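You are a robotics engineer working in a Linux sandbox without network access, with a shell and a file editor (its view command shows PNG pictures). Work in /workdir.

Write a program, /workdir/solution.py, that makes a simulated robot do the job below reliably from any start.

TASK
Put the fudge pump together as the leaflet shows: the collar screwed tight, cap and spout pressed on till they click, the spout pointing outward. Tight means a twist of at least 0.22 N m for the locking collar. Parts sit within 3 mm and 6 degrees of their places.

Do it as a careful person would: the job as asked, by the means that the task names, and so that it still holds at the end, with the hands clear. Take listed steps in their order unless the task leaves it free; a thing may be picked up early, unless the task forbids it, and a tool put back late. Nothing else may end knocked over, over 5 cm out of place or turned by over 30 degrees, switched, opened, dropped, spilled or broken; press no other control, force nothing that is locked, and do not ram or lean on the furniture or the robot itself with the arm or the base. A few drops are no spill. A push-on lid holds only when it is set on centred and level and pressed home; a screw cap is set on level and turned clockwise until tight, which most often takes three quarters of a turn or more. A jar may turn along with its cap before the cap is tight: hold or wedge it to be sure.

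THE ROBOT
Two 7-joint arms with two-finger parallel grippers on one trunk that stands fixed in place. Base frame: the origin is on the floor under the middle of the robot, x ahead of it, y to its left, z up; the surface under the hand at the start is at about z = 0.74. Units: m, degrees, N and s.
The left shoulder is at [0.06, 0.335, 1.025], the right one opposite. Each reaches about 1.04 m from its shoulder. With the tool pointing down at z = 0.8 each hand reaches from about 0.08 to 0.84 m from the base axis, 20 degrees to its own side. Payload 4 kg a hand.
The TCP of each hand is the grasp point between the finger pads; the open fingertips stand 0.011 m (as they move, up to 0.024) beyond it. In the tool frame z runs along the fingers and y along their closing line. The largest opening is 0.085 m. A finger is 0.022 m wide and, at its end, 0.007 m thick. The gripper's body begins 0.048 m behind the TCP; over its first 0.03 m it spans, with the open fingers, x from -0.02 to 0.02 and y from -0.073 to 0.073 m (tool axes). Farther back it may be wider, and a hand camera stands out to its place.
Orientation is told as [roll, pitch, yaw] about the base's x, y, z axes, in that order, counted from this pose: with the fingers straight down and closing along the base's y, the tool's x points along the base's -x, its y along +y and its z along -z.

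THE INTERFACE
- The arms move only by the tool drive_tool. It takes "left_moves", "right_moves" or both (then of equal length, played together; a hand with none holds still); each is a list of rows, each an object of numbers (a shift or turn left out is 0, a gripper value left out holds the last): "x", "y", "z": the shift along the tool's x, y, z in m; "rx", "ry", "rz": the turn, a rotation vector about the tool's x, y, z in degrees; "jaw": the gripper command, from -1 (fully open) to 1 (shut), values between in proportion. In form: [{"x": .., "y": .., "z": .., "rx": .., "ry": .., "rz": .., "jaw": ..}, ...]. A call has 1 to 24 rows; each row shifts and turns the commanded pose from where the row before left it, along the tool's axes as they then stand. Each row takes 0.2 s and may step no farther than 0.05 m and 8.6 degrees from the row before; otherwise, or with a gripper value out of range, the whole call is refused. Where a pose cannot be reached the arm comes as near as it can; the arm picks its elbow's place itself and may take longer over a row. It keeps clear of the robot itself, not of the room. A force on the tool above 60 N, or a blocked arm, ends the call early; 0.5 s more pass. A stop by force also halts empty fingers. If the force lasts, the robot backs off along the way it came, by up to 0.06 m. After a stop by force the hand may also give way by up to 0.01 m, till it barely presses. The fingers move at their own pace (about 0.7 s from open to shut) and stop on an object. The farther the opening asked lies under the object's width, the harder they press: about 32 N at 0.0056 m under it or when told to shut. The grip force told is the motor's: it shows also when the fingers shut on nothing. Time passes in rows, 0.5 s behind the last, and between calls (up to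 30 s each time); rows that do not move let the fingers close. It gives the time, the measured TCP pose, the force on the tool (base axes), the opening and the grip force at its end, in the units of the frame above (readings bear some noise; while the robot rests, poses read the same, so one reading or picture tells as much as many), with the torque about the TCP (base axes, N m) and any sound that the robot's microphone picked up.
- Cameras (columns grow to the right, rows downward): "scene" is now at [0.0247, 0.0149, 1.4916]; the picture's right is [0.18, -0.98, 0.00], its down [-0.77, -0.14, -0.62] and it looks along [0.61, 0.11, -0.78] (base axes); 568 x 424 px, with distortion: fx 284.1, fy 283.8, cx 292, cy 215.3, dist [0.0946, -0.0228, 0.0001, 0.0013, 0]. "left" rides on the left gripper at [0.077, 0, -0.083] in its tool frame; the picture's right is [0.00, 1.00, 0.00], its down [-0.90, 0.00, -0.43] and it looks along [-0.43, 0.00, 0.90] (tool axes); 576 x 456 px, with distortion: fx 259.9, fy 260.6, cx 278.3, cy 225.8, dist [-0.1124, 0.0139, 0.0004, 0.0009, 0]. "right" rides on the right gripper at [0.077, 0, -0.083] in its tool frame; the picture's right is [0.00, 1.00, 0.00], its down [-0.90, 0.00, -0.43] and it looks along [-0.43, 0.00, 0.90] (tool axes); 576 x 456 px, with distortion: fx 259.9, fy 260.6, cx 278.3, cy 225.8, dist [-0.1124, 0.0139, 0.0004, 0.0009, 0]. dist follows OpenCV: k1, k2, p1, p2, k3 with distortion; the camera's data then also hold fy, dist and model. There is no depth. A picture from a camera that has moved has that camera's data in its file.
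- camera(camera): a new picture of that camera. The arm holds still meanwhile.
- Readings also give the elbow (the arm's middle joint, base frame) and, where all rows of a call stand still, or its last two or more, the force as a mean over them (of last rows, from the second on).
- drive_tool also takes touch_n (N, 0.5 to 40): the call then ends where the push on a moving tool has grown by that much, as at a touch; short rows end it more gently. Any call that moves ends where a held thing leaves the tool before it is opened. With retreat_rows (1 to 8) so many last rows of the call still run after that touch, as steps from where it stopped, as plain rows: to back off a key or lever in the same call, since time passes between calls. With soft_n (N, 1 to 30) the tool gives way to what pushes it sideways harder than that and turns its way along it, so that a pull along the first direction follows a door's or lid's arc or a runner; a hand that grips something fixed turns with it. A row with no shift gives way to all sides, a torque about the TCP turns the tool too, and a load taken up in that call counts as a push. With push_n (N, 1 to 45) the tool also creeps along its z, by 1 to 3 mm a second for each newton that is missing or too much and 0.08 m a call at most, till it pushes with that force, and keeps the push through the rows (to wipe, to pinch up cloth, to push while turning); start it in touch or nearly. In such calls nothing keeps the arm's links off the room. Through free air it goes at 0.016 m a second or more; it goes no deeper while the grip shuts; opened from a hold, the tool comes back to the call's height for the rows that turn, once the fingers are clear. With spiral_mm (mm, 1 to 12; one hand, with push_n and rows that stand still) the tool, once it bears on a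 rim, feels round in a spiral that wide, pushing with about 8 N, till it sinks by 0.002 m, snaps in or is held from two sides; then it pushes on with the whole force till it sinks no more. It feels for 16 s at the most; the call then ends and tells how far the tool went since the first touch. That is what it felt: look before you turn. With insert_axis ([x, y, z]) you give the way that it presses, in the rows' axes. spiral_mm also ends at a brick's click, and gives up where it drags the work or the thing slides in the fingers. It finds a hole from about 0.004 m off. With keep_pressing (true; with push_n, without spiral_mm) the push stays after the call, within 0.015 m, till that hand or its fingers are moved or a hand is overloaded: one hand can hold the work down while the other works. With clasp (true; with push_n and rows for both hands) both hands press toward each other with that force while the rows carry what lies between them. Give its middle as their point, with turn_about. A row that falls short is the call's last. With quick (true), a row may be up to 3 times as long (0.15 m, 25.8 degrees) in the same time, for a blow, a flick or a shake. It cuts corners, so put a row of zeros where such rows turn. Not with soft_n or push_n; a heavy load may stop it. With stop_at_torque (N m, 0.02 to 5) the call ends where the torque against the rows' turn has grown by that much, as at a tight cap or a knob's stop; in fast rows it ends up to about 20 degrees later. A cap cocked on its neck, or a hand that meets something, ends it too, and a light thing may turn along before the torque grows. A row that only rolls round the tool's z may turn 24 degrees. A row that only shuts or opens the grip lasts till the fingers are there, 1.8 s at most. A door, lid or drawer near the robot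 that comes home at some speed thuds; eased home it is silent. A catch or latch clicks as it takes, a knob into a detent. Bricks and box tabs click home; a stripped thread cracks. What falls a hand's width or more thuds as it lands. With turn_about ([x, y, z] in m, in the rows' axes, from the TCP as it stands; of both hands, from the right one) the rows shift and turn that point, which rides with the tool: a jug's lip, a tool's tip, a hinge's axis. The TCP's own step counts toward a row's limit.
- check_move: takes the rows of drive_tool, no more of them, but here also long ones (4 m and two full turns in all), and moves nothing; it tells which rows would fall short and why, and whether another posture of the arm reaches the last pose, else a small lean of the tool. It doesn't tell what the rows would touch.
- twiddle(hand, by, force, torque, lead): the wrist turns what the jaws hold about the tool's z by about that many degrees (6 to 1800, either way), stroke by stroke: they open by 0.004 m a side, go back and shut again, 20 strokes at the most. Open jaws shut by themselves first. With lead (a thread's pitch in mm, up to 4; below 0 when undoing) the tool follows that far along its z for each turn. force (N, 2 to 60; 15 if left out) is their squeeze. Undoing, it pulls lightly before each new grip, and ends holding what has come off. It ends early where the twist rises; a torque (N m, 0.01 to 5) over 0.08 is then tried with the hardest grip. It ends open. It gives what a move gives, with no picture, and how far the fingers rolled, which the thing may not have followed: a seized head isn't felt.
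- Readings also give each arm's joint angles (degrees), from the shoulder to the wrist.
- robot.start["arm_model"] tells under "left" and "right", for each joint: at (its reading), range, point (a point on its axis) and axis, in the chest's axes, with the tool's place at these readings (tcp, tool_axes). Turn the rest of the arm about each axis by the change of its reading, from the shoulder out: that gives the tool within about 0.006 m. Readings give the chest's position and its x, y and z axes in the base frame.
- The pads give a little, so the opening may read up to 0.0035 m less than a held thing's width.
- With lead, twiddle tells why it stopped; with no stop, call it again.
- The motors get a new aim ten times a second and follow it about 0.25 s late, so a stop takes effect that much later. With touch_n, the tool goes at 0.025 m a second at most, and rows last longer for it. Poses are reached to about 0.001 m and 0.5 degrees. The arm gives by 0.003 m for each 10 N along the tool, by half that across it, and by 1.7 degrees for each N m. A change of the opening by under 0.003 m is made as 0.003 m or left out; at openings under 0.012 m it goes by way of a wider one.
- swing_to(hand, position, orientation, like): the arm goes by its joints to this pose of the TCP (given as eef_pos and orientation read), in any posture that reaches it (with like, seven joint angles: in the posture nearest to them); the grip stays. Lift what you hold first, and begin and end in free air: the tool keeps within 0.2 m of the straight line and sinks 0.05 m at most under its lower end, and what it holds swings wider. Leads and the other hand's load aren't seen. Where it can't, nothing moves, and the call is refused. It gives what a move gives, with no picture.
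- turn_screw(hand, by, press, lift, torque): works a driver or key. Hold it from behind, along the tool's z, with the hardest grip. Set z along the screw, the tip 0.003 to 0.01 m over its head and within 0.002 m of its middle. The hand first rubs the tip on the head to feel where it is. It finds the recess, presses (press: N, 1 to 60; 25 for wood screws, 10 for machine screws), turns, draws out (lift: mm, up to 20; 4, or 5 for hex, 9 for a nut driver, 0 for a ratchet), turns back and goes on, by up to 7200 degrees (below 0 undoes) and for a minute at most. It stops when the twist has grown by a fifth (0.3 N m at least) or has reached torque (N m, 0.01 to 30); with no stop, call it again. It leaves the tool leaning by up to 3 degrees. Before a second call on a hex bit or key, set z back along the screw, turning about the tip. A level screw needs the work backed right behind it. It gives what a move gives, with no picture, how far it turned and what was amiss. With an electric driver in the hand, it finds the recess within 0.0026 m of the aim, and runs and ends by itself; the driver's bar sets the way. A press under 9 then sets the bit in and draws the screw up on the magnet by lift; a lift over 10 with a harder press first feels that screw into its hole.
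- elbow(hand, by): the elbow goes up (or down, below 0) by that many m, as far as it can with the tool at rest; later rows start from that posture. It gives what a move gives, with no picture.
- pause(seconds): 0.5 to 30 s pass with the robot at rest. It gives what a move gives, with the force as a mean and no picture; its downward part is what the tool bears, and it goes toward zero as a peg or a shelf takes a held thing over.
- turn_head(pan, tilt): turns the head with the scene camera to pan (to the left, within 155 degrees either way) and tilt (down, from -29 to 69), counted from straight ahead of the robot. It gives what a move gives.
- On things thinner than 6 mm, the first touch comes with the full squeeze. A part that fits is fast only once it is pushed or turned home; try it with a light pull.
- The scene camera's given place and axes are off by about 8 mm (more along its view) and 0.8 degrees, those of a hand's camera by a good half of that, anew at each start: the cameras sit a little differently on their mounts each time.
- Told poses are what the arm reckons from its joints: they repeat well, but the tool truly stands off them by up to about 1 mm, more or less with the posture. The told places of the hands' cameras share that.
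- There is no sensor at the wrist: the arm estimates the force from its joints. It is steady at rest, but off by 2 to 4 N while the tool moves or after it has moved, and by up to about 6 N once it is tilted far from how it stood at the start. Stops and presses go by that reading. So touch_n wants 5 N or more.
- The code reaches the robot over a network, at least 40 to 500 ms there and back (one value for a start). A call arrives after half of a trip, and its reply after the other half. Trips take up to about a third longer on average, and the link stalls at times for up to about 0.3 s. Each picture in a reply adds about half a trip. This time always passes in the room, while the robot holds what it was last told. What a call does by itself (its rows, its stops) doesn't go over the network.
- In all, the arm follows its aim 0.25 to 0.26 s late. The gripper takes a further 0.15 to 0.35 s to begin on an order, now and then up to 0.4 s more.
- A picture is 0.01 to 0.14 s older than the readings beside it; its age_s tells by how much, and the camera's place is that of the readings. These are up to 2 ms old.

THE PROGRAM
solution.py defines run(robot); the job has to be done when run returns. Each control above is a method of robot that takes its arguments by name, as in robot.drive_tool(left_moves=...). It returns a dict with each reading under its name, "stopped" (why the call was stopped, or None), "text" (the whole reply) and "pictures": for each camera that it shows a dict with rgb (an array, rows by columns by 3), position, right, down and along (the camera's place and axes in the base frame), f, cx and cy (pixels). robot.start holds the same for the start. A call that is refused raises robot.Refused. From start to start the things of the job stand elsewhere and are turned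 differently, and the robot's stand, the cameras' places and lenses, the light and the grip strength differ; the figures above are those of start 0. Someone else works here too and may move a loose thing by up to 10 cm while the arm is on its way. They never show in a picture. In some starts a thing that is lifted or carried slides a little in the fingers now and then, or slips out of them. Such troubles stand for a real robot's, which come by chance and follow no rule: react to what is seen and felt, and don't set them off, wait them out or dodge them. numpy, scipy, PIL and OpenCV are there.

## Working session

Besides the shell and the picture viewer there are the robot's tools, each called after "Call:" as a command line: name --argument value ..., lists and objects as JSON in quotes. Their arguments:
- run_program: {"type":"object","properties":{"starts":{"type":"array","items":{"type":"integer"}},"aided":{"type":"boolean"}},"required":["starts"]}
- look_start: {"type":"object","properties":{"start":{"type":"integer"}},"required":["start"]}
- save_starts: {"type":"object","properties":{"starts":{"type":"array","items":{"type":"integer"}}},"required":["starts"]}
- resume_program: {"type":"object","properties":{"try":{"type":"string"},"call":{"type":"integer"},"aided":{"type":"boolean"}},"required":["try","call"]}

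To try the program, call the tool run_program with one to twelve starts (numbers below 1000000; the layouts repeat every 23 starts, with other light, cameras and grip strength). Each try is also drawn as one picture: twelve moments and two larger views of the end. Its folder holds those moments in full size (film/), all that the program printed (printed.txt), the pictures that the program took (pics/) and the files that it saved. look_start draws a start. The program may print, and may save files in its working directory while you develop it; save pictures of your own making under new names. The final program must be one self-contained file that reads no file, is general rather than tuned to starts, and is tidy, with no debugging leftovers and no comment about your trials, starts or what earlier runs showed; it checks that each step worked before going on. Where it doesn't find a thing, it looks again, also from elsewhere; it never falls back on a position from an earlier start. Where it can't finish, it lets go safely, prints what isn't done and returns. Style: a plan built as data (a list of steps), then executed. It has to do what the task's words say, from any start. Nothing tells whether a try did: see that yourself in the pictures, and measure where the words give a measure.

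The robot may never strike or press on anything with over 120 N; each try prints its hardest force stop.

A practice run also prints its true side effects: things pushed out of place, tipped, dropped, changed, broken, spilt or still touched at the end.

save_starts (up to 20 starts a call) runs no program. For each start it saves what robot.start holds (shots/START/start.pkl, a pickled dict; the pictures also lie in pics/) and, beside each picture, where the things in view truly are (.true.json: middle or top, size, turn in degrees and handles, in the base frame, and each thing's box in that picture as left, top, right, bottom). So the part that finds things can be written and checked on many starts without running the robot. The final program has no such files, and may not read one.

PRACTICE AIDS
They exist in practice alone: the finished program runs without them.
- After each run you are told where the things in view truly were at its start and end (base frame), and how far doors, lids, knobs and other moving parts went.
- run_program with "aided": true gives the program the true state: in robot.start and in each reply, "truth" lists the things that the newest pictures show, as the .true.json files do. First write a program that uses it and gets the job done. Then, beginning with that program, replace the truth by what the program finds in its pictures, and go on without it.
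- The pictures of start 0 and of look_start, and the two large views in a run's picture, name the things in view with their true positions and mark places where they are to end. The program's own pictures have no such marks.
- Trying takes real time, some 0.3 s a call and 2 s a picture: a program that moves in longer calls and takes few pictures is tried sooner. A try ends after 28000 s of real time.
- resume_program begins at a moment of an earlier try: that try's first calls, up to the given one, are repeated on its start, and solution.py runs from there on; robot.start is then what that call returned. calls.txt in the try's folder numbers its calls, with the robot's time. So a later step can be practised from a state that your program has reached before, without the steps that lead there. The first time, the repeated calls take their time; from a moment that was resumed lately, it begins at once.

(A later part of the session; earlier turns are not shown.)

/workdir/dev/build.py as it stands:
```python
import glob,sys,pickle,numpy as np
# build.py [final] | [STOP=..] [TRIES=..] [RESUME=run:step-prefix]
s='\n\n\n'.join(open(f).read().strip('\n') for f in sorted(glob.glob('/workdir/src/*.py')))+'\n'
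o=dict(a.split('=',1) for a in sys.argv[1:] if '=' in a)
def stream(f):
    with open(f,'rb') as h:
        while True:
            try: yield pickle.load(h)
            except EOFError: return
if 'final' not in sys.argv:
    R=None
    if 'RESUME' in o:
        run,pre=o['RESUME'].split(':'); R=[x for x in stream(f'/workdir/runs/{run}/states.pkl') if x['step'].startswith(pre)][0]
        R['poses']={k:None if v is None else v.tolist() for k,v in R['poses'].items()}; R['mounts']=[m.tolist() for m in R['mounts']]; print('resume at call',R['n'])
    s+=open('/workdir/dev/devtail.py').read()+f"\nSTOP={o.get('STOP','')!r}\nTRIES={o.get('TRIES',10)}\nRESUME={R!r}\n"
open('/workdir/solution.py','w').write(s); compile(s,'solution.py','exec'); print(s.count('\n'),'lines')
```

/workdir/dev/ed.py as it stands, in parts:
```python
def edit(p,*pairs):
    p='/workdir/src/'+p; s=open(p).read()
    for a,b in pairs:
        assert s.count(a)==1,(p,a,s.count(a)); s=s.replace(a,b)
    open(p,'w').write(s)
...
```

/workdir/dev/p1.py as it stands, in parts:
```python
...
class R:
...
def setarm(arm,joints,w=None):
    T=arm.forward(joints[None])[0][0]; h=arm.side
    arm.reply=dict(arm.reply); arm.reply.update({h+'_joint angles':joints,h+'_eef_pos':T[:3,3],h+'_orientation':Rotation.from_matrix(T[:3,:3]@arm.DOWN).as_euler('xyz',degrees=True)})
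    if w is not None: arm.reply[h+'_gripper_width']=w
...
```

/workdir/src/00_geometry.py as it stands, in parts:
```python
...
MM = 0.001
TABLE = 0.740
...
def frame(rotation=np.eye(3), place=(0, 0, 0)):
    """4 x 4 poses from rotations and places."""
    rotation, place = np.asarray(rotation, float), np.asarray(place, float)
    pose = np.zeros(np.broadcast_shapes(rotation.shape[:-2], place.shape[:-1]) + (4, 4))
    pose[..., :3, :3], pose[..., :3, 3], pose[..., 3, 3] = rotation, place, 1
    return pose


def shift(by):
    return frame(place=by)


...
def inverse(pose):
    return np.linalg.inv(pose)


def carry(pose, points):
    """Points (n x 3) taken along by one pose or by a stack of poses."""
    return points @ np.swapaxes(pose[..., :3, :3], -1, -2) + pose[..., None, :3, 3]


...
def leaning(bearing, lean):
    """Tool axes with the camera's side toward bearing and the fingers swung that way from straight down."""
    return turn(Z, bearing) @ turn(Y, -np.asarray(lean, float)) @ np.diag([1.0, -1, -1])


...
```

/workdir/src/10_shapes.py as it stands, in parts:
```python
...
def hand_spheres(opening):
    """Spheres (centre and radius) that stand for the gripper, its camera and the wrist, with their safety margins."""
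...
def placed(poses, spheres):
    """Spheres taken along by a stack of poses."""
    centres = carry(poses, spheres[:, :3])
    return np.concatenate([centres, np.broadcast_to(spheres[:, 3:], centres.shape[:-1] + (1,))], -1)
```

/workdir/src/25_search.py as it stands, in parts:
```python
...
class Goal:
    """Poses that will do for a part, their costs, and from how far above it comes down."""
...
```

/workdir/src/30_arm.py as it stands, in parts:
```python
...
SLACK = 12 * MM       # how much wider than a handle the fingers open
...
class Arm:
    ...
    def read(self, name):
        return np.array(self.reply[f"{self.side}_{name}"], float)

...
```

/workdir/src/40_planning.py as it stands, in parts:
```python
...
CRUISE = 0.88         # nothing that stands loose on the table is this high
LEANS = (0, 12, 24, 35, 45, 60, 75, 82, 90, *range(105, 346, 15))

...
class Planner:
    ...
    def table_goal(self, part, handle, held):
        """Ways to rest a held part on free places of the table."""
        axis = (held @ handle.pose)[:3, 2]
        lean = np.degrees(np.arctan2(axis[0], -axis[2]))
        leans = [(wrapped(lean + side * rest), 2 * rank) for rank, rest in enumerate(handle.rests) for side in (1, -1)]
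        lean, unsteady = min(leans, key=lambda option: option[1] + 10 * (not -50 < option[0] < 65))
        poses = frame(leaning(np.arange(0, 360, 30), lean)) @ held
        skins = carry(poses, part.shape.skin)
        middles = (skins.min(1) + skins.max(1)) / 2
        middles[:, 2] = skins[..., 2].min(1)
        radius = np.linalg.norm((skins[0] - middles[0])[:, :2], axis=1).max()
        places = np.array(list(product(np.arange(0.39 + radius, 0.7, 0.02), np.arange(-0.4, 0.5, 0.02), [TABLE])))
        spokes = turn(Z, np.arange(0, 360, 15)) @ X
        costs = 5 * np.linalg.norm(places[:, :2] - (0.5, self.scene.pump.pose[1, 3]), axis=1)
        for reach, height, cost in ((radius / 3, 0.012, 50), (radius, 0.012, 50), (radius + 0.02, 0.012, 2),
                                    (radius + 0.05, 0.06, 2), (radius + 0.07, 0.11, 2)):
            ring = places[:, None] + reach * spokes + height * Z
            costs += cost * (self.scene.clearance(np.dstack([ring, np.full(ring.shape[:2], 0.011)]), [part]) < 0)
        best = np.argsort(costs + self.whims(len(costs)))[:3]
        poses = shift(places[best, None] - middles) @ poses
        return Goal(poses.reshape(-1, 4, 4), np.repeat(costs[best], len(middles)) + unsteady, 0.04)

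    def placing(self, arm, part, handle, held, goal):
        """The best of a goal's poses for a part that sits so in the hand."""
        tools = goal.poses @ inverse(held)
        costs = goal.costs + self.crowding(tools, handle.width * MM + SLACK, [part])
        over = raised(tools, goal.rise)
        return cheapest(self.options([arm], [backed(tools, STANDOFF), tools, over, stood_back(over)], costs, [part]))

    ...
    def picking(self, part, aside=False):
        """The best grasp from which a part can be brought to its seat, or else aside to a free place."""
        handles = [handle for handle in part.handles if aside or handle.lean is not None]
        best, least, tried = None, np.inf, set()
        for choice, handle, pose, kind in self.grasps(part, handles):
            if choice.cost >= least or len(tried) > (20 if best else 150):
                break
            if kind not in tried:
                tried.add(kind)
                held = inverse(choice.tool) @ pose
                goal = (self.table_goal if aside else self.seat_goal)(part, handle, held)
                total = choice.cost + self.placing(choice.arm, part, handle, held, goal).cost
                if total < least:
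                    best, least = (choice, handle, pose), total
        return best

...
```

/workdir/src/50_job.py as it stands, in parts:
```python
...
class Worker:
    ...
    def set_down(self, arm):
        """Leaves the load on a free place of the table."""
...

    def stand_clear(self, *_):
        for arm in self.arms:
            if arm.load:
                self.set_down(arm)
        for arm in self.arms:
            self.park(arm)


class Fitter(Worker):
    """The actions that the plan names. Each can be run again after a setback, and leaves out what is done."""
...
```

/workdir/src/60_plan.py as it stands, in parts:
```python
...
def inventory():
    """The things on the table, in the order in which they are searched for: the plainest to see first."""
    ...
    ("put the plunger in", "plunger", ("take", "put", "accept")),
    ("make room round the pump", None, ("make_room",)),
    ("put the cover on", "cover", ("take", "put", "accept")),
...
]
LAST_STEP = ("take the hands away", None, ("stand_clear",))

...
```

```bash
cd /workdir && cat dev/tr.sh; dev/tr.sh 035_start4001 "make room" 200; dev/tr.sh 035_start4008 "press the spout" 200 | head -120
```

```text
#!/bin/bash
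# tr.sh run step [width]: the trace of one step
awk -v p="== $2" 'index($0,"== ")==1{on=index($0,p)==1} on' /workdir/runs/$1/trace.txt | sed -E 's/ +/ /g; s/\[ /[/g; s/ \]/]/g; s/ Mz [-0-9.]+//' | cut -c1-${3:-150}
== make room round the pump 300
 picking first ring aside=True right cost 1.4 swivel 0 w 25.7 lean 35 bearing -30 6.4s
 picking cap aside=True right cost 0.0 swivel 0 w 37.1 lean 35 bearing 119 2.7s
 picking spout aside=True NONE 1.0s
 302 t498 l swing [765.2 -2. 894.8] F [0.8 2.8 -0.5] w 85.2 [25 66 2 24 -2 75 1]
 305 picture
 306 t503 l swing [760.1 30.8 906.5] F [-0.7 3.3 0.7] w 85.2 [21 52 0 56 -7 48 10]
 307 t505 l swing [711.3 101.5 918.1] F [-0.9 0.7 -0.6] w 85.2 [16 38 -2 88 -12 20 18]
 310 picture
 311 t510 l swing [711.1 101.3 986.] F [-1.7 2.2 -0.6] w 85.2 [16 33 -2 82 -8 30 14]
 312 t512 l swing [650.8 -25.8 986.9] F [-0.9 2. 1.] w 85.2 [33 33 0 83 9 30 -13]
 313 t513 l swing [651.1 -25.5 957.8] F [-1.5 2. 1.5] w 85.2 [33 35 1 85 9 25 -14]
 316 picture
 searched spout 3v 0.04 score 0.38 err [0.9 -1.1 -0.3] tilt 102.8/101 yaw 1.3 0.5s
 searched spout 3v 0.25 score 0.38 err [0.9 -1.1 -0.3] tilt 102.8/101 yaw 1.3 1.0s
 refit spout err [0.8 -0.6 -0.7] tilt 103.0/101 yaw 0.2 
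 picking spout aside=True left cost 2.8 swivel 35 w 28.8 lean 82 bearing 149 1.2s
 317 t520 l drive 1 jaw [651. -25.2 958.] F [-1.7 2.1 1.6] w 41.1 
 319 t522 l swing [650.7 -25.1 995.4] F [-1.8 1.6 -0.5] w 41.1 [33 33 0 82 8 31 -13]
 320 t527 l swing [776.5 40.6 990.] F [-0.7 2.7 -1.5] w 41.1 [29 51 18 44 -15 61 -89]
 321 t532 l swing [774.8 16.3 956.9] F [-1.9 3.6 -0.4] w 41.1 [24 69 32 6 -34 90 -166]
 322 t534 l swing [788.1 -11.9 817.7] F [-0.8 2.4 0.6] w 41.1 [33 70 34 37 -39 60 -160]
 325 picture
 refit spout err [0.6 -1. 0.3] tilt 102.2/101 yaw 0.8 
 326 t539 l drive 2 {'touch_n': 10} [796.3 -17.1 790.5] F [-1. 2.6 -0.4] w 41.1 
 328 t541 l drive 1 {'touch_n': 10} [797. -16.8 790.] F [-1.3 2.9 -0.8] w 41.1 
 330 t544 l drive 6 {'touch_n': 8} [805.1 -21. 766.8] F [0.2 1.3 -1.9] w 41.1 
 332 t547 l drive 1 jaw [805. -21.4 767.1] F [0.1 1.4 -1.9] w 28.8 
 334 t549 l drive 4 [805.3 -21.6 797.6] F [-1.3 3.5 -1.8] w 28.8 
 336 t553 l swing [751. 4.1 1014.2] F [-0.1 3.3 -1.1] w 28.8 [32 56 34 29 -34 80 -165]
 337 t560 l swing [416.8 -3.8 1013.1] F [-0.5 2.2 -1.2] w 28.8 [36 37 -1 63 -10 95 -36]
 338 t562 l swing [417. -3.3 806.6] F [-0.1 2.3 -0.8] w 28.8 [35 49 -2 80 -11 66 -31]
 341 picture
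 sight_load spout err [-1.2 -0.3 -0.3] tilt 98.9/99 yaw 0.0 like 0.47 held [-14.7 0. 15.6] 80.7 
 342 t566 l drive 2 [447. -3.1 807.4] F [0.1 2.3 -1.5] w 28.8 
 344 t572 l drive 15 {'touch_n': 7} [446.2 -4.4 767.] F [-0.1 2.2 0.2] w 28.8 stopped in row 15 (left): TOUCH 
 346 t574 l drive 1 jaw [446.2 -4.4 767.] F [-0.2 2.2 -0.3] w 40.8 
 348 t577 l drive 5 [461.1 -3.2 809.5] F [-1.1 2.6 -1.2] w 40.8 
== press the spout on, pointing outward 988
 990 t1610 l swing [560.1 367. 1038.] F [0.5 -3. 0.1] w 85.1 [-6 19 1 87 -4 63 21]
 991 t1612 l swing [359.7 468.8 1020.1] F [1.1 -1. 0.7] w 85.1 [-27 -1 2 114 -6 59 32]
 993 t1617 r swing [671.7 -303.8 894.7] F [-0.8 0.4 0.5] w 85.1 [2 38 0 82 -2 44 9]
 996 picture
 997 t1622 r swing [649.9 -165.5 895.1] F [-0.3 1.5 2.4] w 85.1 [17 38 0 82 3 44 -10]
 1000 picture
 1001 t1627 r swing [615.9 -224. 897.7] F [-0.3 -0.6 0.9] w 85.1 [6 32 -17 101 42 33 -49]
 1002 t1630 r swing [558.2 -180.4 918.] F [0.3 1.8 0.8] w 85.1 [-4 25 -33 120 82 21 -88]
 1005 picture
 searched spout 3v 0.04 score 0.43 err [1.8 0.1 0.6] tilt 101.0/101 yaw -0.4 0.4s
 searched spout 3v 0.28 score 0.43 err [1.8 0.1 0.6] tilt 101.0/101 yaw -0.4 0.6s
 refit spout err [2.1 -0.1 0.6] tilt 100.7/101 yaw 0.6 
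 picking spout aside=False right cost 2.0 swivel 0 w 11.9 lean 82 bearing -144 1.8s
 1006 t1638 r drive 1 jaw [558.4 -180.3 917.8] F [0.3 1.8 0.7] w 24.1 
 1008 t1641 r swing [558.7 -180.3 937.3] F [0.4 -0.1 1.7] w 24.1 [-5 22 -34 118 71 21 -78]
 1009 t1644 r swing [615.6 -274.7 919.4] F [0.3 1.4 0.5] w 24.1 [-1 29 -16 99 28 35 -108]
 1010 t1647 r swing [672.7 -256.4 936.9] F [-0.5 0.8 2.2] w 24.1 [2 36 0 79 -14 50 -138]
 1011 t1648 r swing [672.9 -256.5 827.1] F [1.3 -0.4 0.7] w 24.1 [1 44 -1 86 -17 35 -133]
 1014 picture
 refit spout err [1.9 0.1 0.4] tilt 101.0/101 yaw 0.6 
 1015 t1653 r drive 2 {'touch_n': 10} [680.4 -249.9 798.7] F [-0.4 2. 3.3] w 24.1 
 1017 t1656 r drive 6 {'touch_n': 8} [686.9 -245.5 774.9] F [0.6 0. 4.] w 24.1 
 1019 t1659 r drive 1 jaw [686.6 -245.7 775.2] F [-1.4 0.1 4.3] w 12.0 
 1021 t1662 r drive 7 [686.9 -246.3 845.9] F [-1.7 -0.6 0.5] w 12.0 
 1023 t1666 r swing [686.4 -246.2 953.7] F [0.3 0.4 1.7] w 12.0 [4 37 2 75 -15 53 -139]
 1024 t1674 r swing [658.6 -119.7 912.1] F [-1. -1.3 -0.7] w 12.0 [-1 51 0 69 -48 69 -6]
 1025 t1681 r swing [698.6 -64. 967.5] F [-3.2 -2.1 1.1] w 12.0 [-5 64 -3 65 -81 84 129]
 1026 t1682 r swing [699.2 -65. 924.8] F [-0.8 -0.7 1.7] w 12.0 [-5 69 -3 64 -81 83 132]
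 1029 picture
 sight_load spout err [0. 1.7 -0.7] tilt 0.4/3 yaw -2.4 like 0.44 held [-36.2 -0. 21.9] 82.4 
 1030 t1688 r drive 4 [713.3 -9.5 902.] F [-1.8 -1.1 1.1] w 12.0 
 1033 picture
 sight_load spout err [-0.6 0.8 -0.5] tilt 0.5/4 yaw -1.5 like 0.45 held [-36.1 -0. 21.5] 82.7 
 1034 t1692 r drive 1 [713.2 -9.1 896.6] F [-2.8 -1.7 1.7] w 12.0 
 1036 t1696 r drive 6 {'touch_n': 7} [713.2 -8.1 893.2] F [-3.6 0.1 1.7] w 12.0 stopped in row 5 (right): TOUCH 
 above 9.0 
 1038 t1714 r drive 2 {'push_n': 8, 'spiral_mm': 3, 'T': [(29.0, 0.861), (-90.0, 0.798)]} [712.3 -5.6 891.6] F [-3.5 -0.6 9.2] w 12.0 
 above 7.4 
 1040 t1716 r drive 1 [711.8 -5.7 891.7] F [-1.1 -0.7 5.1] w 12.0 
 1042 t1718 r drive 1 [711.6 -5.7 891.8] F [-0.2 -0.3 3.5] w 12.0 
 above -0.1 
 SETBACK the spout stopped 7.4 mm short of its seat
 1045 t1722 r drive 4 [711.6 -5.3 930.9] F [-3.1 0.5 1.8] w 11.5 
 1047 t1726 r swing [657.9 -32.2 940.6] F [-3. 2.1 0.1] w 11.5 [-4 72 -8 54 -71 91 126]
 1048 t1728 r swing [719.8 -59.5 938.9] F [-2.5 -1.5 0.] w 11.5 [-4 79 -3 36 -77 95 116]
 1049 t1728 r swing [719.7 -59.6 923.4] F [-2.7 0. 2.9] w 11.5 [-4 80 -3 36 -77 95 117]
 1052 picture
 sight_load spout err [-1.1 1.3 -0.4] tilt 2.0/4 yaw -2.4 like 0.45 held [-35.4 -0. 19.7] 84.8 
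 1053 t1733 r drive 3 [700.8 -8.7 900.4] F [-3.1 -0.8 0.4] w 11.5 
 1056 picture
 sight_load spout err [-0.9 1.3 -0.4] tilt 0.4/3 yaw -2.4 like 0.46 held [-35.1 -0.1 19.1] 85.1 
 1057 t1737 r drive 1 [701.2 -9. 894.3] F [-2.9 -0.7 0.5] w 11.5 
 1059 t1739 r drive 1 [700.9 -8.6 894.3] F [-2.7 -0.1 0.6] w 11.5 
 1061 t1741 r drive 1 [700.7 -8.4 895.2] F [-2.7 -0.1 2.7] w 11.5 
 1063 t1743 r drive 1 [702. -8.7 893.7] F [-2.2 0.2 2.5] w 11.5 
 1065 t1746 r drive 6 {'touch_n': 7} [701.7 -8.8 892.1] F [-3.6 -0.1 2.1] w 11.5 stopped in row 5 (right): TOUCH 
 above 10.1 
 1067 t1754 r drive 2 {'push_n': 8, 'spiral_mm': 3, 'T': [(28.0, 0.861), (-91.0, 0.798)]} [702.3 -11.8 885.4] F [-2.9 0.3 0.1] w 12.0 stopped in row 2 (right): it sank and bears again, or is held from
 above 3.8 
 1069 t1757 r drive 1 jaw [702.3 -12.1 886.1] F [-2.9 0.4 0.] w 24.4 
 1071 t1760 r drive 5 [698.9 -57.1 889.2] F [-1.9 0.8 0.8] w 24.4 
 1073 t1763 r swing [699.1 -57.1 1035.3] F [-4. -0.7 2.2] w 24.4 [-8 59 -9 68 -81 81 126]
 1074 t1767 r swing [629.9 -27.9 950.7] F [-3.5 -0.7 1.4] w 24.4 [8 50 -2 61 -44 75 68]
 1075 t1771 r swing [688.1 -79.5 997.8] F [-0.4 0.2 1.3] w 24.4 [21 42 0 54 -2 68 8]
 1076 t1773 r swing [687.5 -79.2 894.2] F [1. 1.2 1.7] w 24.4 [21 47 0 66 -2 53 8]
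 1078 t1776 r drive 1 jaw [687.8 -79.2 894.9] F [1.1 1.4 1.7] w 85.1 
 1081 picture
 1082 t1781 r swing [632.3 -101.4 895.8] F [0.5 0.7 0.8] w 85.1 [20 39 -1 81 -2 45 8]
 1083 t1783 r swing [623.2 44.5 969.9] F [2. 1.3 -0.7] w 85.1 [34 43 0 58 2 64 -7]
 1086 picture
 1087 t1788 r swing [503.1 88. 911.3] F [-0.2 1. 0.2] w 85.1 [37 42 10 76 -37 61 32]
 1088 t1791 r swing [479.4 111.3 912.1] F [-2.5 -0.5 0.7] w 85.1 [36 40 15 95 -72 55 70]
 1089 t1794 r swing [538.4 52.8 911.] F [-2.1 0. 0.4] w 85.1 [38 38 24 114 -109 51 110]
 1090 t1797 r swing [585.2 -126.6 896.4] F [-0.6 1.6 1.1] w 85.1 [43 38 38 133 -146 50 146]
 1091 t1798 r swing [641. -103.8 884.1] F [-2.7 0.6 2.8] w 85.1 [43 43 38 122 -143 46 139]
 1094 picture
 sight_seat spout score 0.47 dz 0.7 yaw -94.5 err [0.6 0.6 -0.7] tilt 0.0/0 yaw -0.5 
 1095 t1804 r drive 1 jaw [640.8 -104.1 884.3] F [-3. 0.4 2.8] w 24.4 
 1097 t1807 r swing [640.8 -104. 934.5] F [-0.9 1. 1.8] w 24.4 [45 36 39 120 -136 38 133]
 1098 t1810 r swing [576.4 35.9 925.4] F [-0.5 -0.2 2.3] w 24.4 [41 36 28 108 -99 43 89]
 1099 t1813 r swing [508.2 72.6 909.6] F [-1.6 0.7 1.5] w 24.4 [40 37 20 94 -62 50 44]
 1100 t1817 r swing [514.3 34.7 907.] F [0.4 0.3 0.7] w 24.4 [36 38 9 81 -25 56 0]
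 1101 t1820 r swing [605.7 -20.7 959.4] F [-1.4 1.3 0.4] w 24.4 [35 39 2 69 10 61 -43]
 1102 t1821 r swing [658.6 8.4 959.8] F [0. 1.3 1.5] w 24.4 [34 48 2 51 8 70 -41]
 1104 t1825 r drive 8 {'touch_n': 10} [670.3 7.1 914.5] F [0. 0.7 0.2] w 24.4 
 1106 t1827 r drive 1 {'touch_n': 10} [668.8 6.9 915.8] F [-0.5 0.4 1.8] w 24.4 
 1108 t1830 r drive 1 {'touch_n': 10} [670.3 8.4 916.1] F [-0.4 0.5 1.4] w 24.4 
 1110 t1832 r drive 1 {'touch_n': 10} [669.8 7.6 916.1] F [0.7 0.5 1.2] w 24.4 
 1112 t1834 r drive 1 jaw [669.6 7.2 916.3] F [0.5 0.6 2.7] w 11.5 
 1114 t1839 r drive 13 [686.4 -25.8 916.6] F [-4.1 -0.3 5.5] w 11.5 
 1116 t1842 r drive 1 jaw [686.6 -25.9 915.3] F [-1.7 0.4 2.7] w 24.1 
 1118 t1845 r drive 5 [680.5 -35.4 959.5] F [-1.2 0.7 2.3] w 24.1 
 1120 t1848 r swing [626.3 -60.9 960.2] F [-2.1 0. 0.4] w 24.1 [9 40 -23 69 7 60 31]
 1121 t1851 r swing [624.7 41.9 906.8] F [0.5 0.2 0.7] w 24.1 [33 46 -2 65 4 54 -9]
 1122 t1852 r swing [623.8 42. 894.4] F [-0.5 0.2 0.9] w 24.1 [33 47 -2 66 4 52 -9]
 1124 t1854 r drive 1 jaw [624. 42.1 894.9] F [-0.5 0.2 0.8] w 85.1 
 1127 picture
 1128 t1859 r swing [573.8 8.8 895.6] F [-1.9 0.3 2.] w 85.1 [33 39 -2 82 4 45 -10]
 1129 t1861 r swing [689. -82.2 969.8] F [-0.4 1. 3.2] w 85.1 [20 43 -1 58 -1 64 7]
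 1132 picture
 1133 t1867 r swing [655.4 -204.3 910.9] F [0.1 1.8 1.9] w 85.1 [19 42 -9 77 36 60 -32]
 1134 t1870 r swing [659.8 -236.6 910.9] F [-0.7 1.8 1.2] w 85.1 [18 41 -16 94 72 55 -70]
 1135 t1873 r swing [646.1 -156.7 909.5] F [-0.1 0.6 0.7] w 85.1 [16 40 -25 113 110 52 -109]
 1136 t1876 r swing [526.5 -15.6 896.7] F [-2. 0.5 2.7] w 85.1 [11 40 -38 131 146 50 -145]
 1137 t1877 r swing [577.3 17.3 884.6] F [-2. -0.6 -1.] w 85.1 [12 46 -38 120 144 46 -138]
 1140 picture
 sight_seat spout score 0.41 dz 0.7 yaw -29.9 err [0.6 0.7 -0.7] tilt 0.0/0 yaw -0.7 
 1141 t1884 r drive 1 jaw [577.4 17.3 884.4] F [-1.7 -0.5 -1.2] w 24.4 
 1143 t1887 r swing [576.9 17.6 995.] F [-2.2 2.2 1.2] w 24.4 [10 29 -38 115 124 29 -122]
 1144 t1890 r swing [701.1 -95.7 1005.7] F [0. 0.7 1.7] w 24.4 [13 35 -29 96 90 42 -82]
 1145 t1893 r swing [723.4 -166.8 981.3] F [-0.4 0.8 3.4] w 24.4 [17 40 -17 76 56 54 -41]
 1146 t1896 r swing [709.4 -128.8 964.8] F [0.1 1.7 1.7] w 24.4 [20 45 -8 57 23 66 -2]
 1147 t1899 r swing [693.7 -13.6 997.1] F [-1.5 2. 0.6] w 24.4 [22 51 -1 38 -8 79 37]
 1148 t1900 r swing [693.7 -13.5 959.9] F [-1. 1. 1.3] w 24.4 [22 52 -2 44 -8 73 38]
 1150 t1904 r drive 8 {'touch_n': 10} [698.6 -4.2 914.9] F [-1. 2.1 1.2] w 24.4 
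 1152 t1906 r drive 1 {'touch_n': 10} [700.2 -4.3 916.] F [-0.4 2.4 0.8] w 24.4 
 1154 t1908 r drive 1 {'touch_n': 10} [699.3 -3. 915.9] F [-1.1 0.7 1.4] w 24.4 
 1156 t1911 r drive 1 {'touch_n': 10} [699.4 -3.8 915.9] F [-2.2 2.9 2.1] w 24.4 
 1158 t1914 r drive 1 jaw [699.1 -4. 915.2] F [-1.5 1.8 2.4] w 12.0 
```

```bash
cd /workdir && cat > dev/c1.py <<'E'
exec(open('/workdir/dev/p1.py').read().split("def whole")[0])
run=sys.argv[1]; n=int(run.split('start')[1])%23
r=R(); r.start=pickle.load(open(f'/workdir/shots/{n}/start.pkl','rb'))
for e in stream(f'/workdir/runs/{run}/carry.pkl'):
    if e['goal'][2]!=0.04: continue
    job=Fitter(r,inventory()); job.scene.things=[t for t in job.scene.things if t.name in e['poses']]
    for t in job.scene.things: t.pose=e['poses'][t.name]
    arm=[a for a in job.arms if a.side==e['side']][0]; setarm(arm,e['joints'],e['w']); part=job.scene.named[e['load']]; h=part.handles[e['handle']]
    pl=job.planner; out=[]
    for dx in (-2,-1,0,1,2):
      row_=[]
      for dz in (-2,-1,0,1,2):
        held=shift(np.array([dx,0,dz])*MM)@e['held']
        g=pl.table_goal(part,h,held); c=pl.placing(arm,part,h,held,g)
        tools=g.poses@inverse(held); hs=placed(tools[:1],hand_spheres(h.width*MM+SLACK))
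        row_.append(f"{c.cost:5.1f}({((hs[...,2]-hs[...,3]).min()-TABLE)/MM:4.1f})")
      out.append(' '.join(row_))
    print(e['n'],e['load'],e['handle']); print('\n'.join(out))
E
python dev/c1.py 035_start4001; python dev/c1.py 035_start4008; python dev/c1.py 035_start4010
```

```text
Traceback (most recent call last):
  File "/workdir/dev/c1.py", line 1, in <module>
    exec(open('/workdir/dev/p1.py').read().split("def whole")[0])
    ~~~~^^^^^^^^^^^^^^^^^^^^^^^^^^^^^^^^^^^^^^^^^^^^^^^^^^^^^^^^^
  File "<string>", line 1, in <module>
  File "<string>", line 5, in <module>
  File "/workdir/dev/mont.py", line 7, in <module>
    cv2.imwrite('pics/v.png',np.vstack([np.hstack(ims[i:i+3]) for i in range(0,len(ims),3)]))
                             ~~~~~~~~~^^^^^^^^^^^^^^^^^^^^^^^^^^^^^^^^^^^^^^^^^^^^^^^^^^^^^^
ValueError: need at least one array to concatenate
Traceback (most recent call last):
  File "/workdir/dev/c1.py", line 1, in <module>
    exec(open('/workdir/dev/p1.py').read().split("def whole")[0])
    ~~~~^^^^^^^^^^^^^^^^^^^^^^^^^^^^^^^^^^^^^^^^^^^^^^^^^^^^^^^^^
  File "<string>", line 1, in <module>
  File "<string>", line 5, in <module>
  File "/workdir/dev/mont.py", line 7, in <module>
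    cv2.imwrite('pics/v.png',np.vstack([np.hstack(ims[i:i+3]) for i in range(0,len(ims),3)]))
                             ~~~~~~~~~^^^^^^^^^^^^^^^^^^^^^^^^^^^^^^^^^^^^^^^^^^^^^^^^^^^^^^
ValueError: need at least one array to concatenate
Traceback (most recent call last):
  File "/workdir/dev/c1.py", line 1, in <module>
    exec(open('/workdir/dev/p1.py').read().split("def whole")[0])
    ~~~~^^^^^^^^^^^^^^^^^^^^^^^^^^^^^^^^^^^^^^^^^^^^^^^^^^^^^^^^^
  File "<string>", line 1, in <module>
  File "<string>", line 5, in <module>
  File "/workdir/dev/mont.py", line 7, in <module>
    cv2.imwrite('pics/v.png',np.vstack([np.hstack(ims[i:i+3]) for i in range(0,len(ims),3)]))
                             ~~~~~~~~~^^^^^^^^^^^^^^^^^^^^^^^^^^^^^^^^^^^^^^^^^^^^^^^^^^^^^^
ValueError: need at least one array to concatenate
```

```bash
cd /workdir && mv dev/mont.py dev/pm.py && grep -h "mont(" dev/*.py | head -5; ls dev/__pycache__ 2>/dev/null
cat > dev/mont.py <<'E'
import cv2,numpy as np
def mont(ims,out='/workdir/pics/v.png',cols=4,*a,**k):
    if isinstance(out,int): out,cols=(cols if isinstance(cols,str) else '/workdir/pics/v.png'),out
    ims=[cv2.imread(i) if isinstance(i,str) else i for i in ims]
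    h,w=max(i.shape[0] for i in ims),max(i.shape[1] for i in ims)
    ims=[np.pad(i,((0,h-i.shape[0]),(0,w-i.shape[1]),(0,0))) for i in ims]
    while len(ims)%cols: ims.append(0*ims[0])
    cv2.imwrite(out,np.vstack([np.hstack(ims[i:i+cols]) for i in range(0,len(ims),cols)]))
E
python dev/c1.py 035_start4001; python dev/c1.py 035_start4008; python dev/c1.py 035_start4010
```

```text
    cv2.imwrite('/workdir/pics/v.png',mont(ims,2))
cv2.imwrite('pics/a.png',mont(show(body(x),vs,[.65,.088,.81],.075,600),3))
cv2.imwrite('pics/a.png',mont(ims,4))
cv2.imwrite('pics/b.png',mont(ims[:3],3))
cv2.imwrite('pics/a.png',mont(ims,3))
335 spout 0
  inf(-0.8)   0.3( 0.1)   0.3( 1.1)   0.3( 2.0)   0.3( 3.0)
  inf(-0.5)   0.3( 0.5)   0.3( 1.4)   0.3( 2.4)   0.3( 3.3)
  inf(-0.2)   0.3( 0.8)   0.3( 1.7)   0.3( 2.7)   0.3( 3.6)
  0.3( 0.1)   0.3( 1.1)   0.3( 2.0)   0.3( 3.0)   0.3( 3.9)
  0.3( 0.4)   0.3( 1.4)   0.3( 2.3)   0.3( 3.3)   0.3( 4.2)
```

```bash
cd /workdir && cat > dev/mont.py <<'E'
import cv2,numpy as np
def mont(ims,cols):
    ims=list(ims); h,w=max(i.shape[0] for i in ims),max(i.shape[1] for i in ims)
    ims=[np.pad(i,((0,h-i.shape[0]),(0,w-i.shape[1]),(0,0))) for i in ims]
    while len(ims)%cols: ims.append(0*ims[0])
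    return np.vstack([np.hstack(ims[i:i+cols]) for i in range(0,len(ims),cols)])
E
cat > /tmp/e.py <<'E'
exec(open('/workdir/dev/ed.py').read())
edit('40_planning.py',
('''        """Ways to rest a held part on free places of the table."""''',
 '''        """Ways to rest a held part on free places of the table, or as near over it as the fingers allow."""'''),
('''        poses = frame(leaning(np.arange(0, 360, 30), lean)) @ held
        skins = carry(poses, part.shape.skin)
        middles = (skins.min(1) + skins.max(1)) / 2
        middles[:, 2] = skins[..., 2].min(1)
''','''        tools = frame(leaning(np.arange(0, 360, 30), lean))
        poses, hand = tools @ held, placed(tools[0], hand_spheres(handle.width * MM + SLACK))
        skins = carry(poses, part.shape.skin)
        middles = (skins.min(1) + skins.max(1)) / 2
        fall = max(skins[..., 2].min() - (hand[:, 2] - hand[:, 3]).min() + 0.1 * MM, 0)
        middles[:, 2] = skins[..., 2].min() - fall
'''),
('''        return Goal(poses.reshape(-1, 4, 4), np.repeat(costs[best], len(middles)) + unsteady, 0.04)''',
 '''        return Goal(poses.reshape(-1, 4, 4), np.repeat(costs[best], len(middles)) + unsteady + 15 * fall / MM, 0.04)'''),
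('''        best, least, tried = None, np.inf, set()''','''        best, least, tried = None, TOO_DEAR, set()'''),
('''LEANS = (''','''TOO_DEAR = 50         # the cost from which a grasp is not worth trying
LEANS = ('''))
edit('50_job.py',
('''    def stand_clear(self, *_):
        for arm in self.arms:
            if arm.load:
                self.set_down(arm)
        for arm''','''    def empty_hands(self, *_):
        for arm in self.arms:
            if arm.load:
                self.set_down(arm)

    def stand_clear(self, *_):
        for arm'''))
edit('60_plan.py',
('''None, ("make_room",))''','''None, ("empty_hands", "make_room"))'''),
('''None, ("stand_clear",))''','''None, ("empty_hands", "stand_clear"))'''))
E
python /tmp/e.py && python dev/c1.py 035_start4001; tail -20 dev/p1.py; cat dev/par.sh
```

```text
335 spout 0
 13.9( 0.1)   0.3( 0.1)   0.3( 1.1)   0.3( 2.0)   0.3( 3.0)
  9.2( 0.1)   0.3( 0.5)   0.3( 1.4)   0.3( 2.4)   0.3( 3.3)
  4.5( 0.1)   0.3( 0.8)   0.3( 1.7)   0.3( 2.7)   0.3( 3.6)
  0.3( 0.1)   0.3( 1.1)   0.3( 2.0)   0.3( 3.0)   0.3( 3.9)
  0.3( 0.4)   0.3( 1.4)   0.3( 2.3)   0.3( 3.3)   0.3( 4.2)
        if 'tighten' in actions:
            handle=part.handles[0]; opening, yaws = handle.width * MM + 6 * MM, np.arange(0.0, 360, 15); stroke=120
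            grip = backed(frame(leaning(0, 0), (handle.span[0] + 1) * MM * Z), fingertip(opening))
            stations = [job.on_seat(part, seat.end, yaws - turned) @ grip for turned in (0, stroke / 2, stroke)]
            costs = pl.crowding(stations[0], opening, [part])
            c = cheapest(pl.options(job.arms, [raised(stations[0], 0.025), *stations], costs))
            if c.cost>2: print('  tighten',c.cost,np.isfinite(costs).sum())
        if name=='spout' and f:
            centre=job.on_seat(part,seat.end); off=wrapped(heading(part.pose[:3,0])-heading(centre[:3,0]))
            for o in (off,0):
                try: c,t,p=job.spout_grip(part,o,-np.clip(o,-65,65)); print(f'   turn {o:.0f} c{c.cost:.1f}',c.arm.side,p,end='')
                except Setback: print('   turn',o,'FAIL',end='')
            print()
        part.pose=job.on_seat(part,seat.home); deg+=views(job,part.place,[part,job.pump],1 if seat.drops else 3,seat.drops)
        if not seat.drops: job.pump.shape=job.pump.shape.plus(part.shape,seat.local(seat.home))
        job.scene.things.remove(part)
    print(f'  {time.time()-t0:.0f}s deg {deg:.0f}',rss(),flush=True)
if __name__=='__main__':
  for n in sys.argv[1:]:
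    job=mk(n); print('LAYOUT',n,job.pump.pose[:2,3]); whole(job)
#!/bin/bash
# par.sh script args... : runs the script on halves of the args in two processes
export OMP_NUM_THREADS=1; s=$1; shift; A=("$@"); n=${#A[@]}; h=$(( (n+1)/2 ))
PIC=a python $s ${A[@]:0:$h} > /tmp/par1.txt 2>&1 &
PIC=b python $s ${A[@]:$h} > /tmp/par2.txt 2>&1; wait; cat /tmp/par1.txt /tmp/par2.txt
```

```bash
cd /workdir && python dev/pm.py 034_start4010 320 324 350 354 380 409 420 438 442 && dev/tr.sh 035_start4010 "put the plunger" 170 | grep -v " swing "
```

```text
== put the plunger in 233
 238 picture
 242 picture
 246 picture
 searched plunger 3v 0.04 score 0.51 err [-1.7 -3.1 -1.4] tilt 95.9/96 0.5s
 searched plunger 3v 0.28 score 0.51 err [-1.7 -3.1 -1.4] tilt 95.9/96 0.7s
 refit plunger err [-1.8 -2.9 -0.3] tilt 95.2/96 
 picking plunger aside=False right cost 6.7 swivel -35 w 11.5 lean 90 bearing 161 0.4s
 247 t464 r drive 1 jaw [359.8 -469.5 1019.9] F [-0.4 1.5 -0.5] w 23.5 
 257 picture
 refit plunger err [-1.8 -2.6 0.6] tilt 94.6/96 
 258 t486 r drive 2 {'touch_n': 10} [384.2 236.3 792.7] F [0.1 1.8 -0.7] w 23.5 
 260 t488 r drive 1 {'touch_n': 10} [384.8 234.4 791.9] F [-0.9 1.6 0.2] w 23.5 
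 262 t491 r drive 1 {'touch_n': 10} [384.4 235.3 791.9] F [-0.4 1.4 -0.2] w 23.5 
 264 t494 r drive 5 {'touch_n': 8} [386.8 233.8 767.6] F [-0.7 1.3 1.] w 23.5 
 266 t498 r drive 1 jaw [386.7 234.1 768.] F [-1. 2.4 1.7] w 11.5 
 268 t501 r drive 4 [386.7 234.4 798.] F [-2.5 1.7 -1.6] w 11.5 
 278 picture
 sight_load plunger err [-0.2 0.2 1.3] tilt 0.8/1 like 0.22 held [-85.5 -0. 19.4] 88.8 
 279 t522 r drive 3 [650.1 -17.6 951.6] F [-2.1 2.8 -1.4] w 11.5 
 282 picture
 sight_load plunger err [-0. 0.1 1.5] tilt 0.5/2 like 0.24 held [-85.4 -0.1 20.5] 88.2 
 283 t527 r drive 1 [650.7 -18. 946.3] F [-2.4 1.8 -0.8] w 11.5 
 285 t530 r drive 1 [650.5 -17.9 946.1] F [-2.3 1.8 -1.4] w 11.5 
 287 t532 r drive 1 [650.3 -18.9 945.7] F [-1.6 2.2 -2.] w 11.5 
 289 t535 r drive 1 [649.4 -18.7 946.8] F [-0.3 1.2 -1.6] w 11.5 
 291 t538 r drive 18 {'touch_n': 7} [650.2 -16.6 939.4] F [-0.6 4.5 -2.6] w 11.5 stopped in row 5 (right): TOUCH 
 above 41.6 
 293 t546 r drive 2 {'push_n': 8, 'spiral_mm': 3, 'T': [(121.0, 0.757), (-90.0, 0.798)]} [650.8 -15.5 899.9] F [-0.2 2.7 1.3] w 11.5 stopped in row 2 (right): it sank and
 above 1.9 
 295 t548 r drive 1 jaw [650.7 -15.3 899.9] F [-0.3 2.7 0.1] w 23.5 
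 297 t552 r drive 5 [653.4 -61. 901.5] F [-1.2 4.6 -1.] w 23.5 
 304 t569 r drive 1 jaw [602.8 -26.4 895.1] F [0.5 1.5 0.2] w 85.3 
 307 picture
 311 picture
 315 picture
 sight_seat plunger score 0.58 dz 1.1 yaw 0.0 err [-0.6 0.3 1.] tilt 0.0/0 
```

View /workdir/pics/v.png

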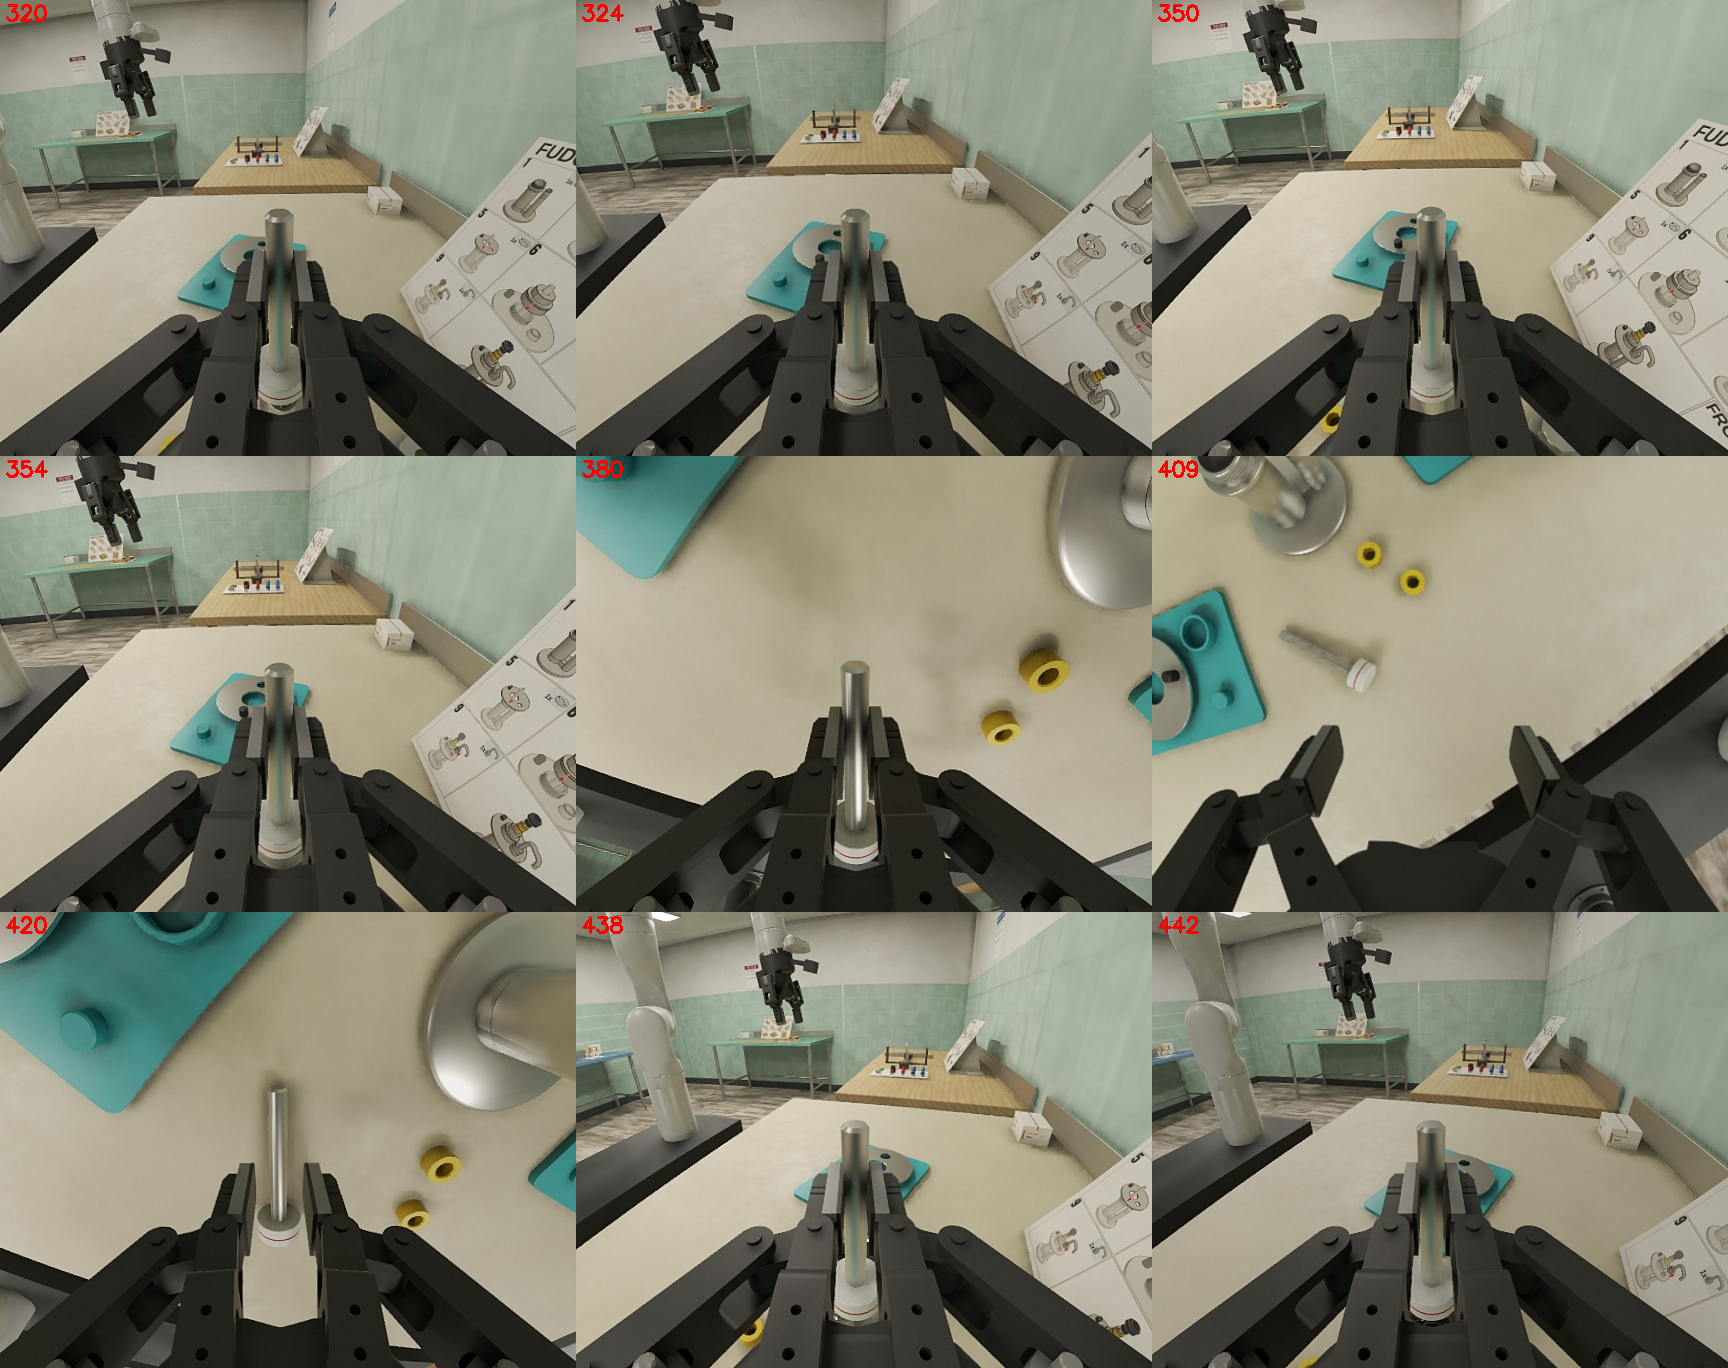

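```bash
cd /workdir && python dev/build.py
```

```text
1927 lines
```

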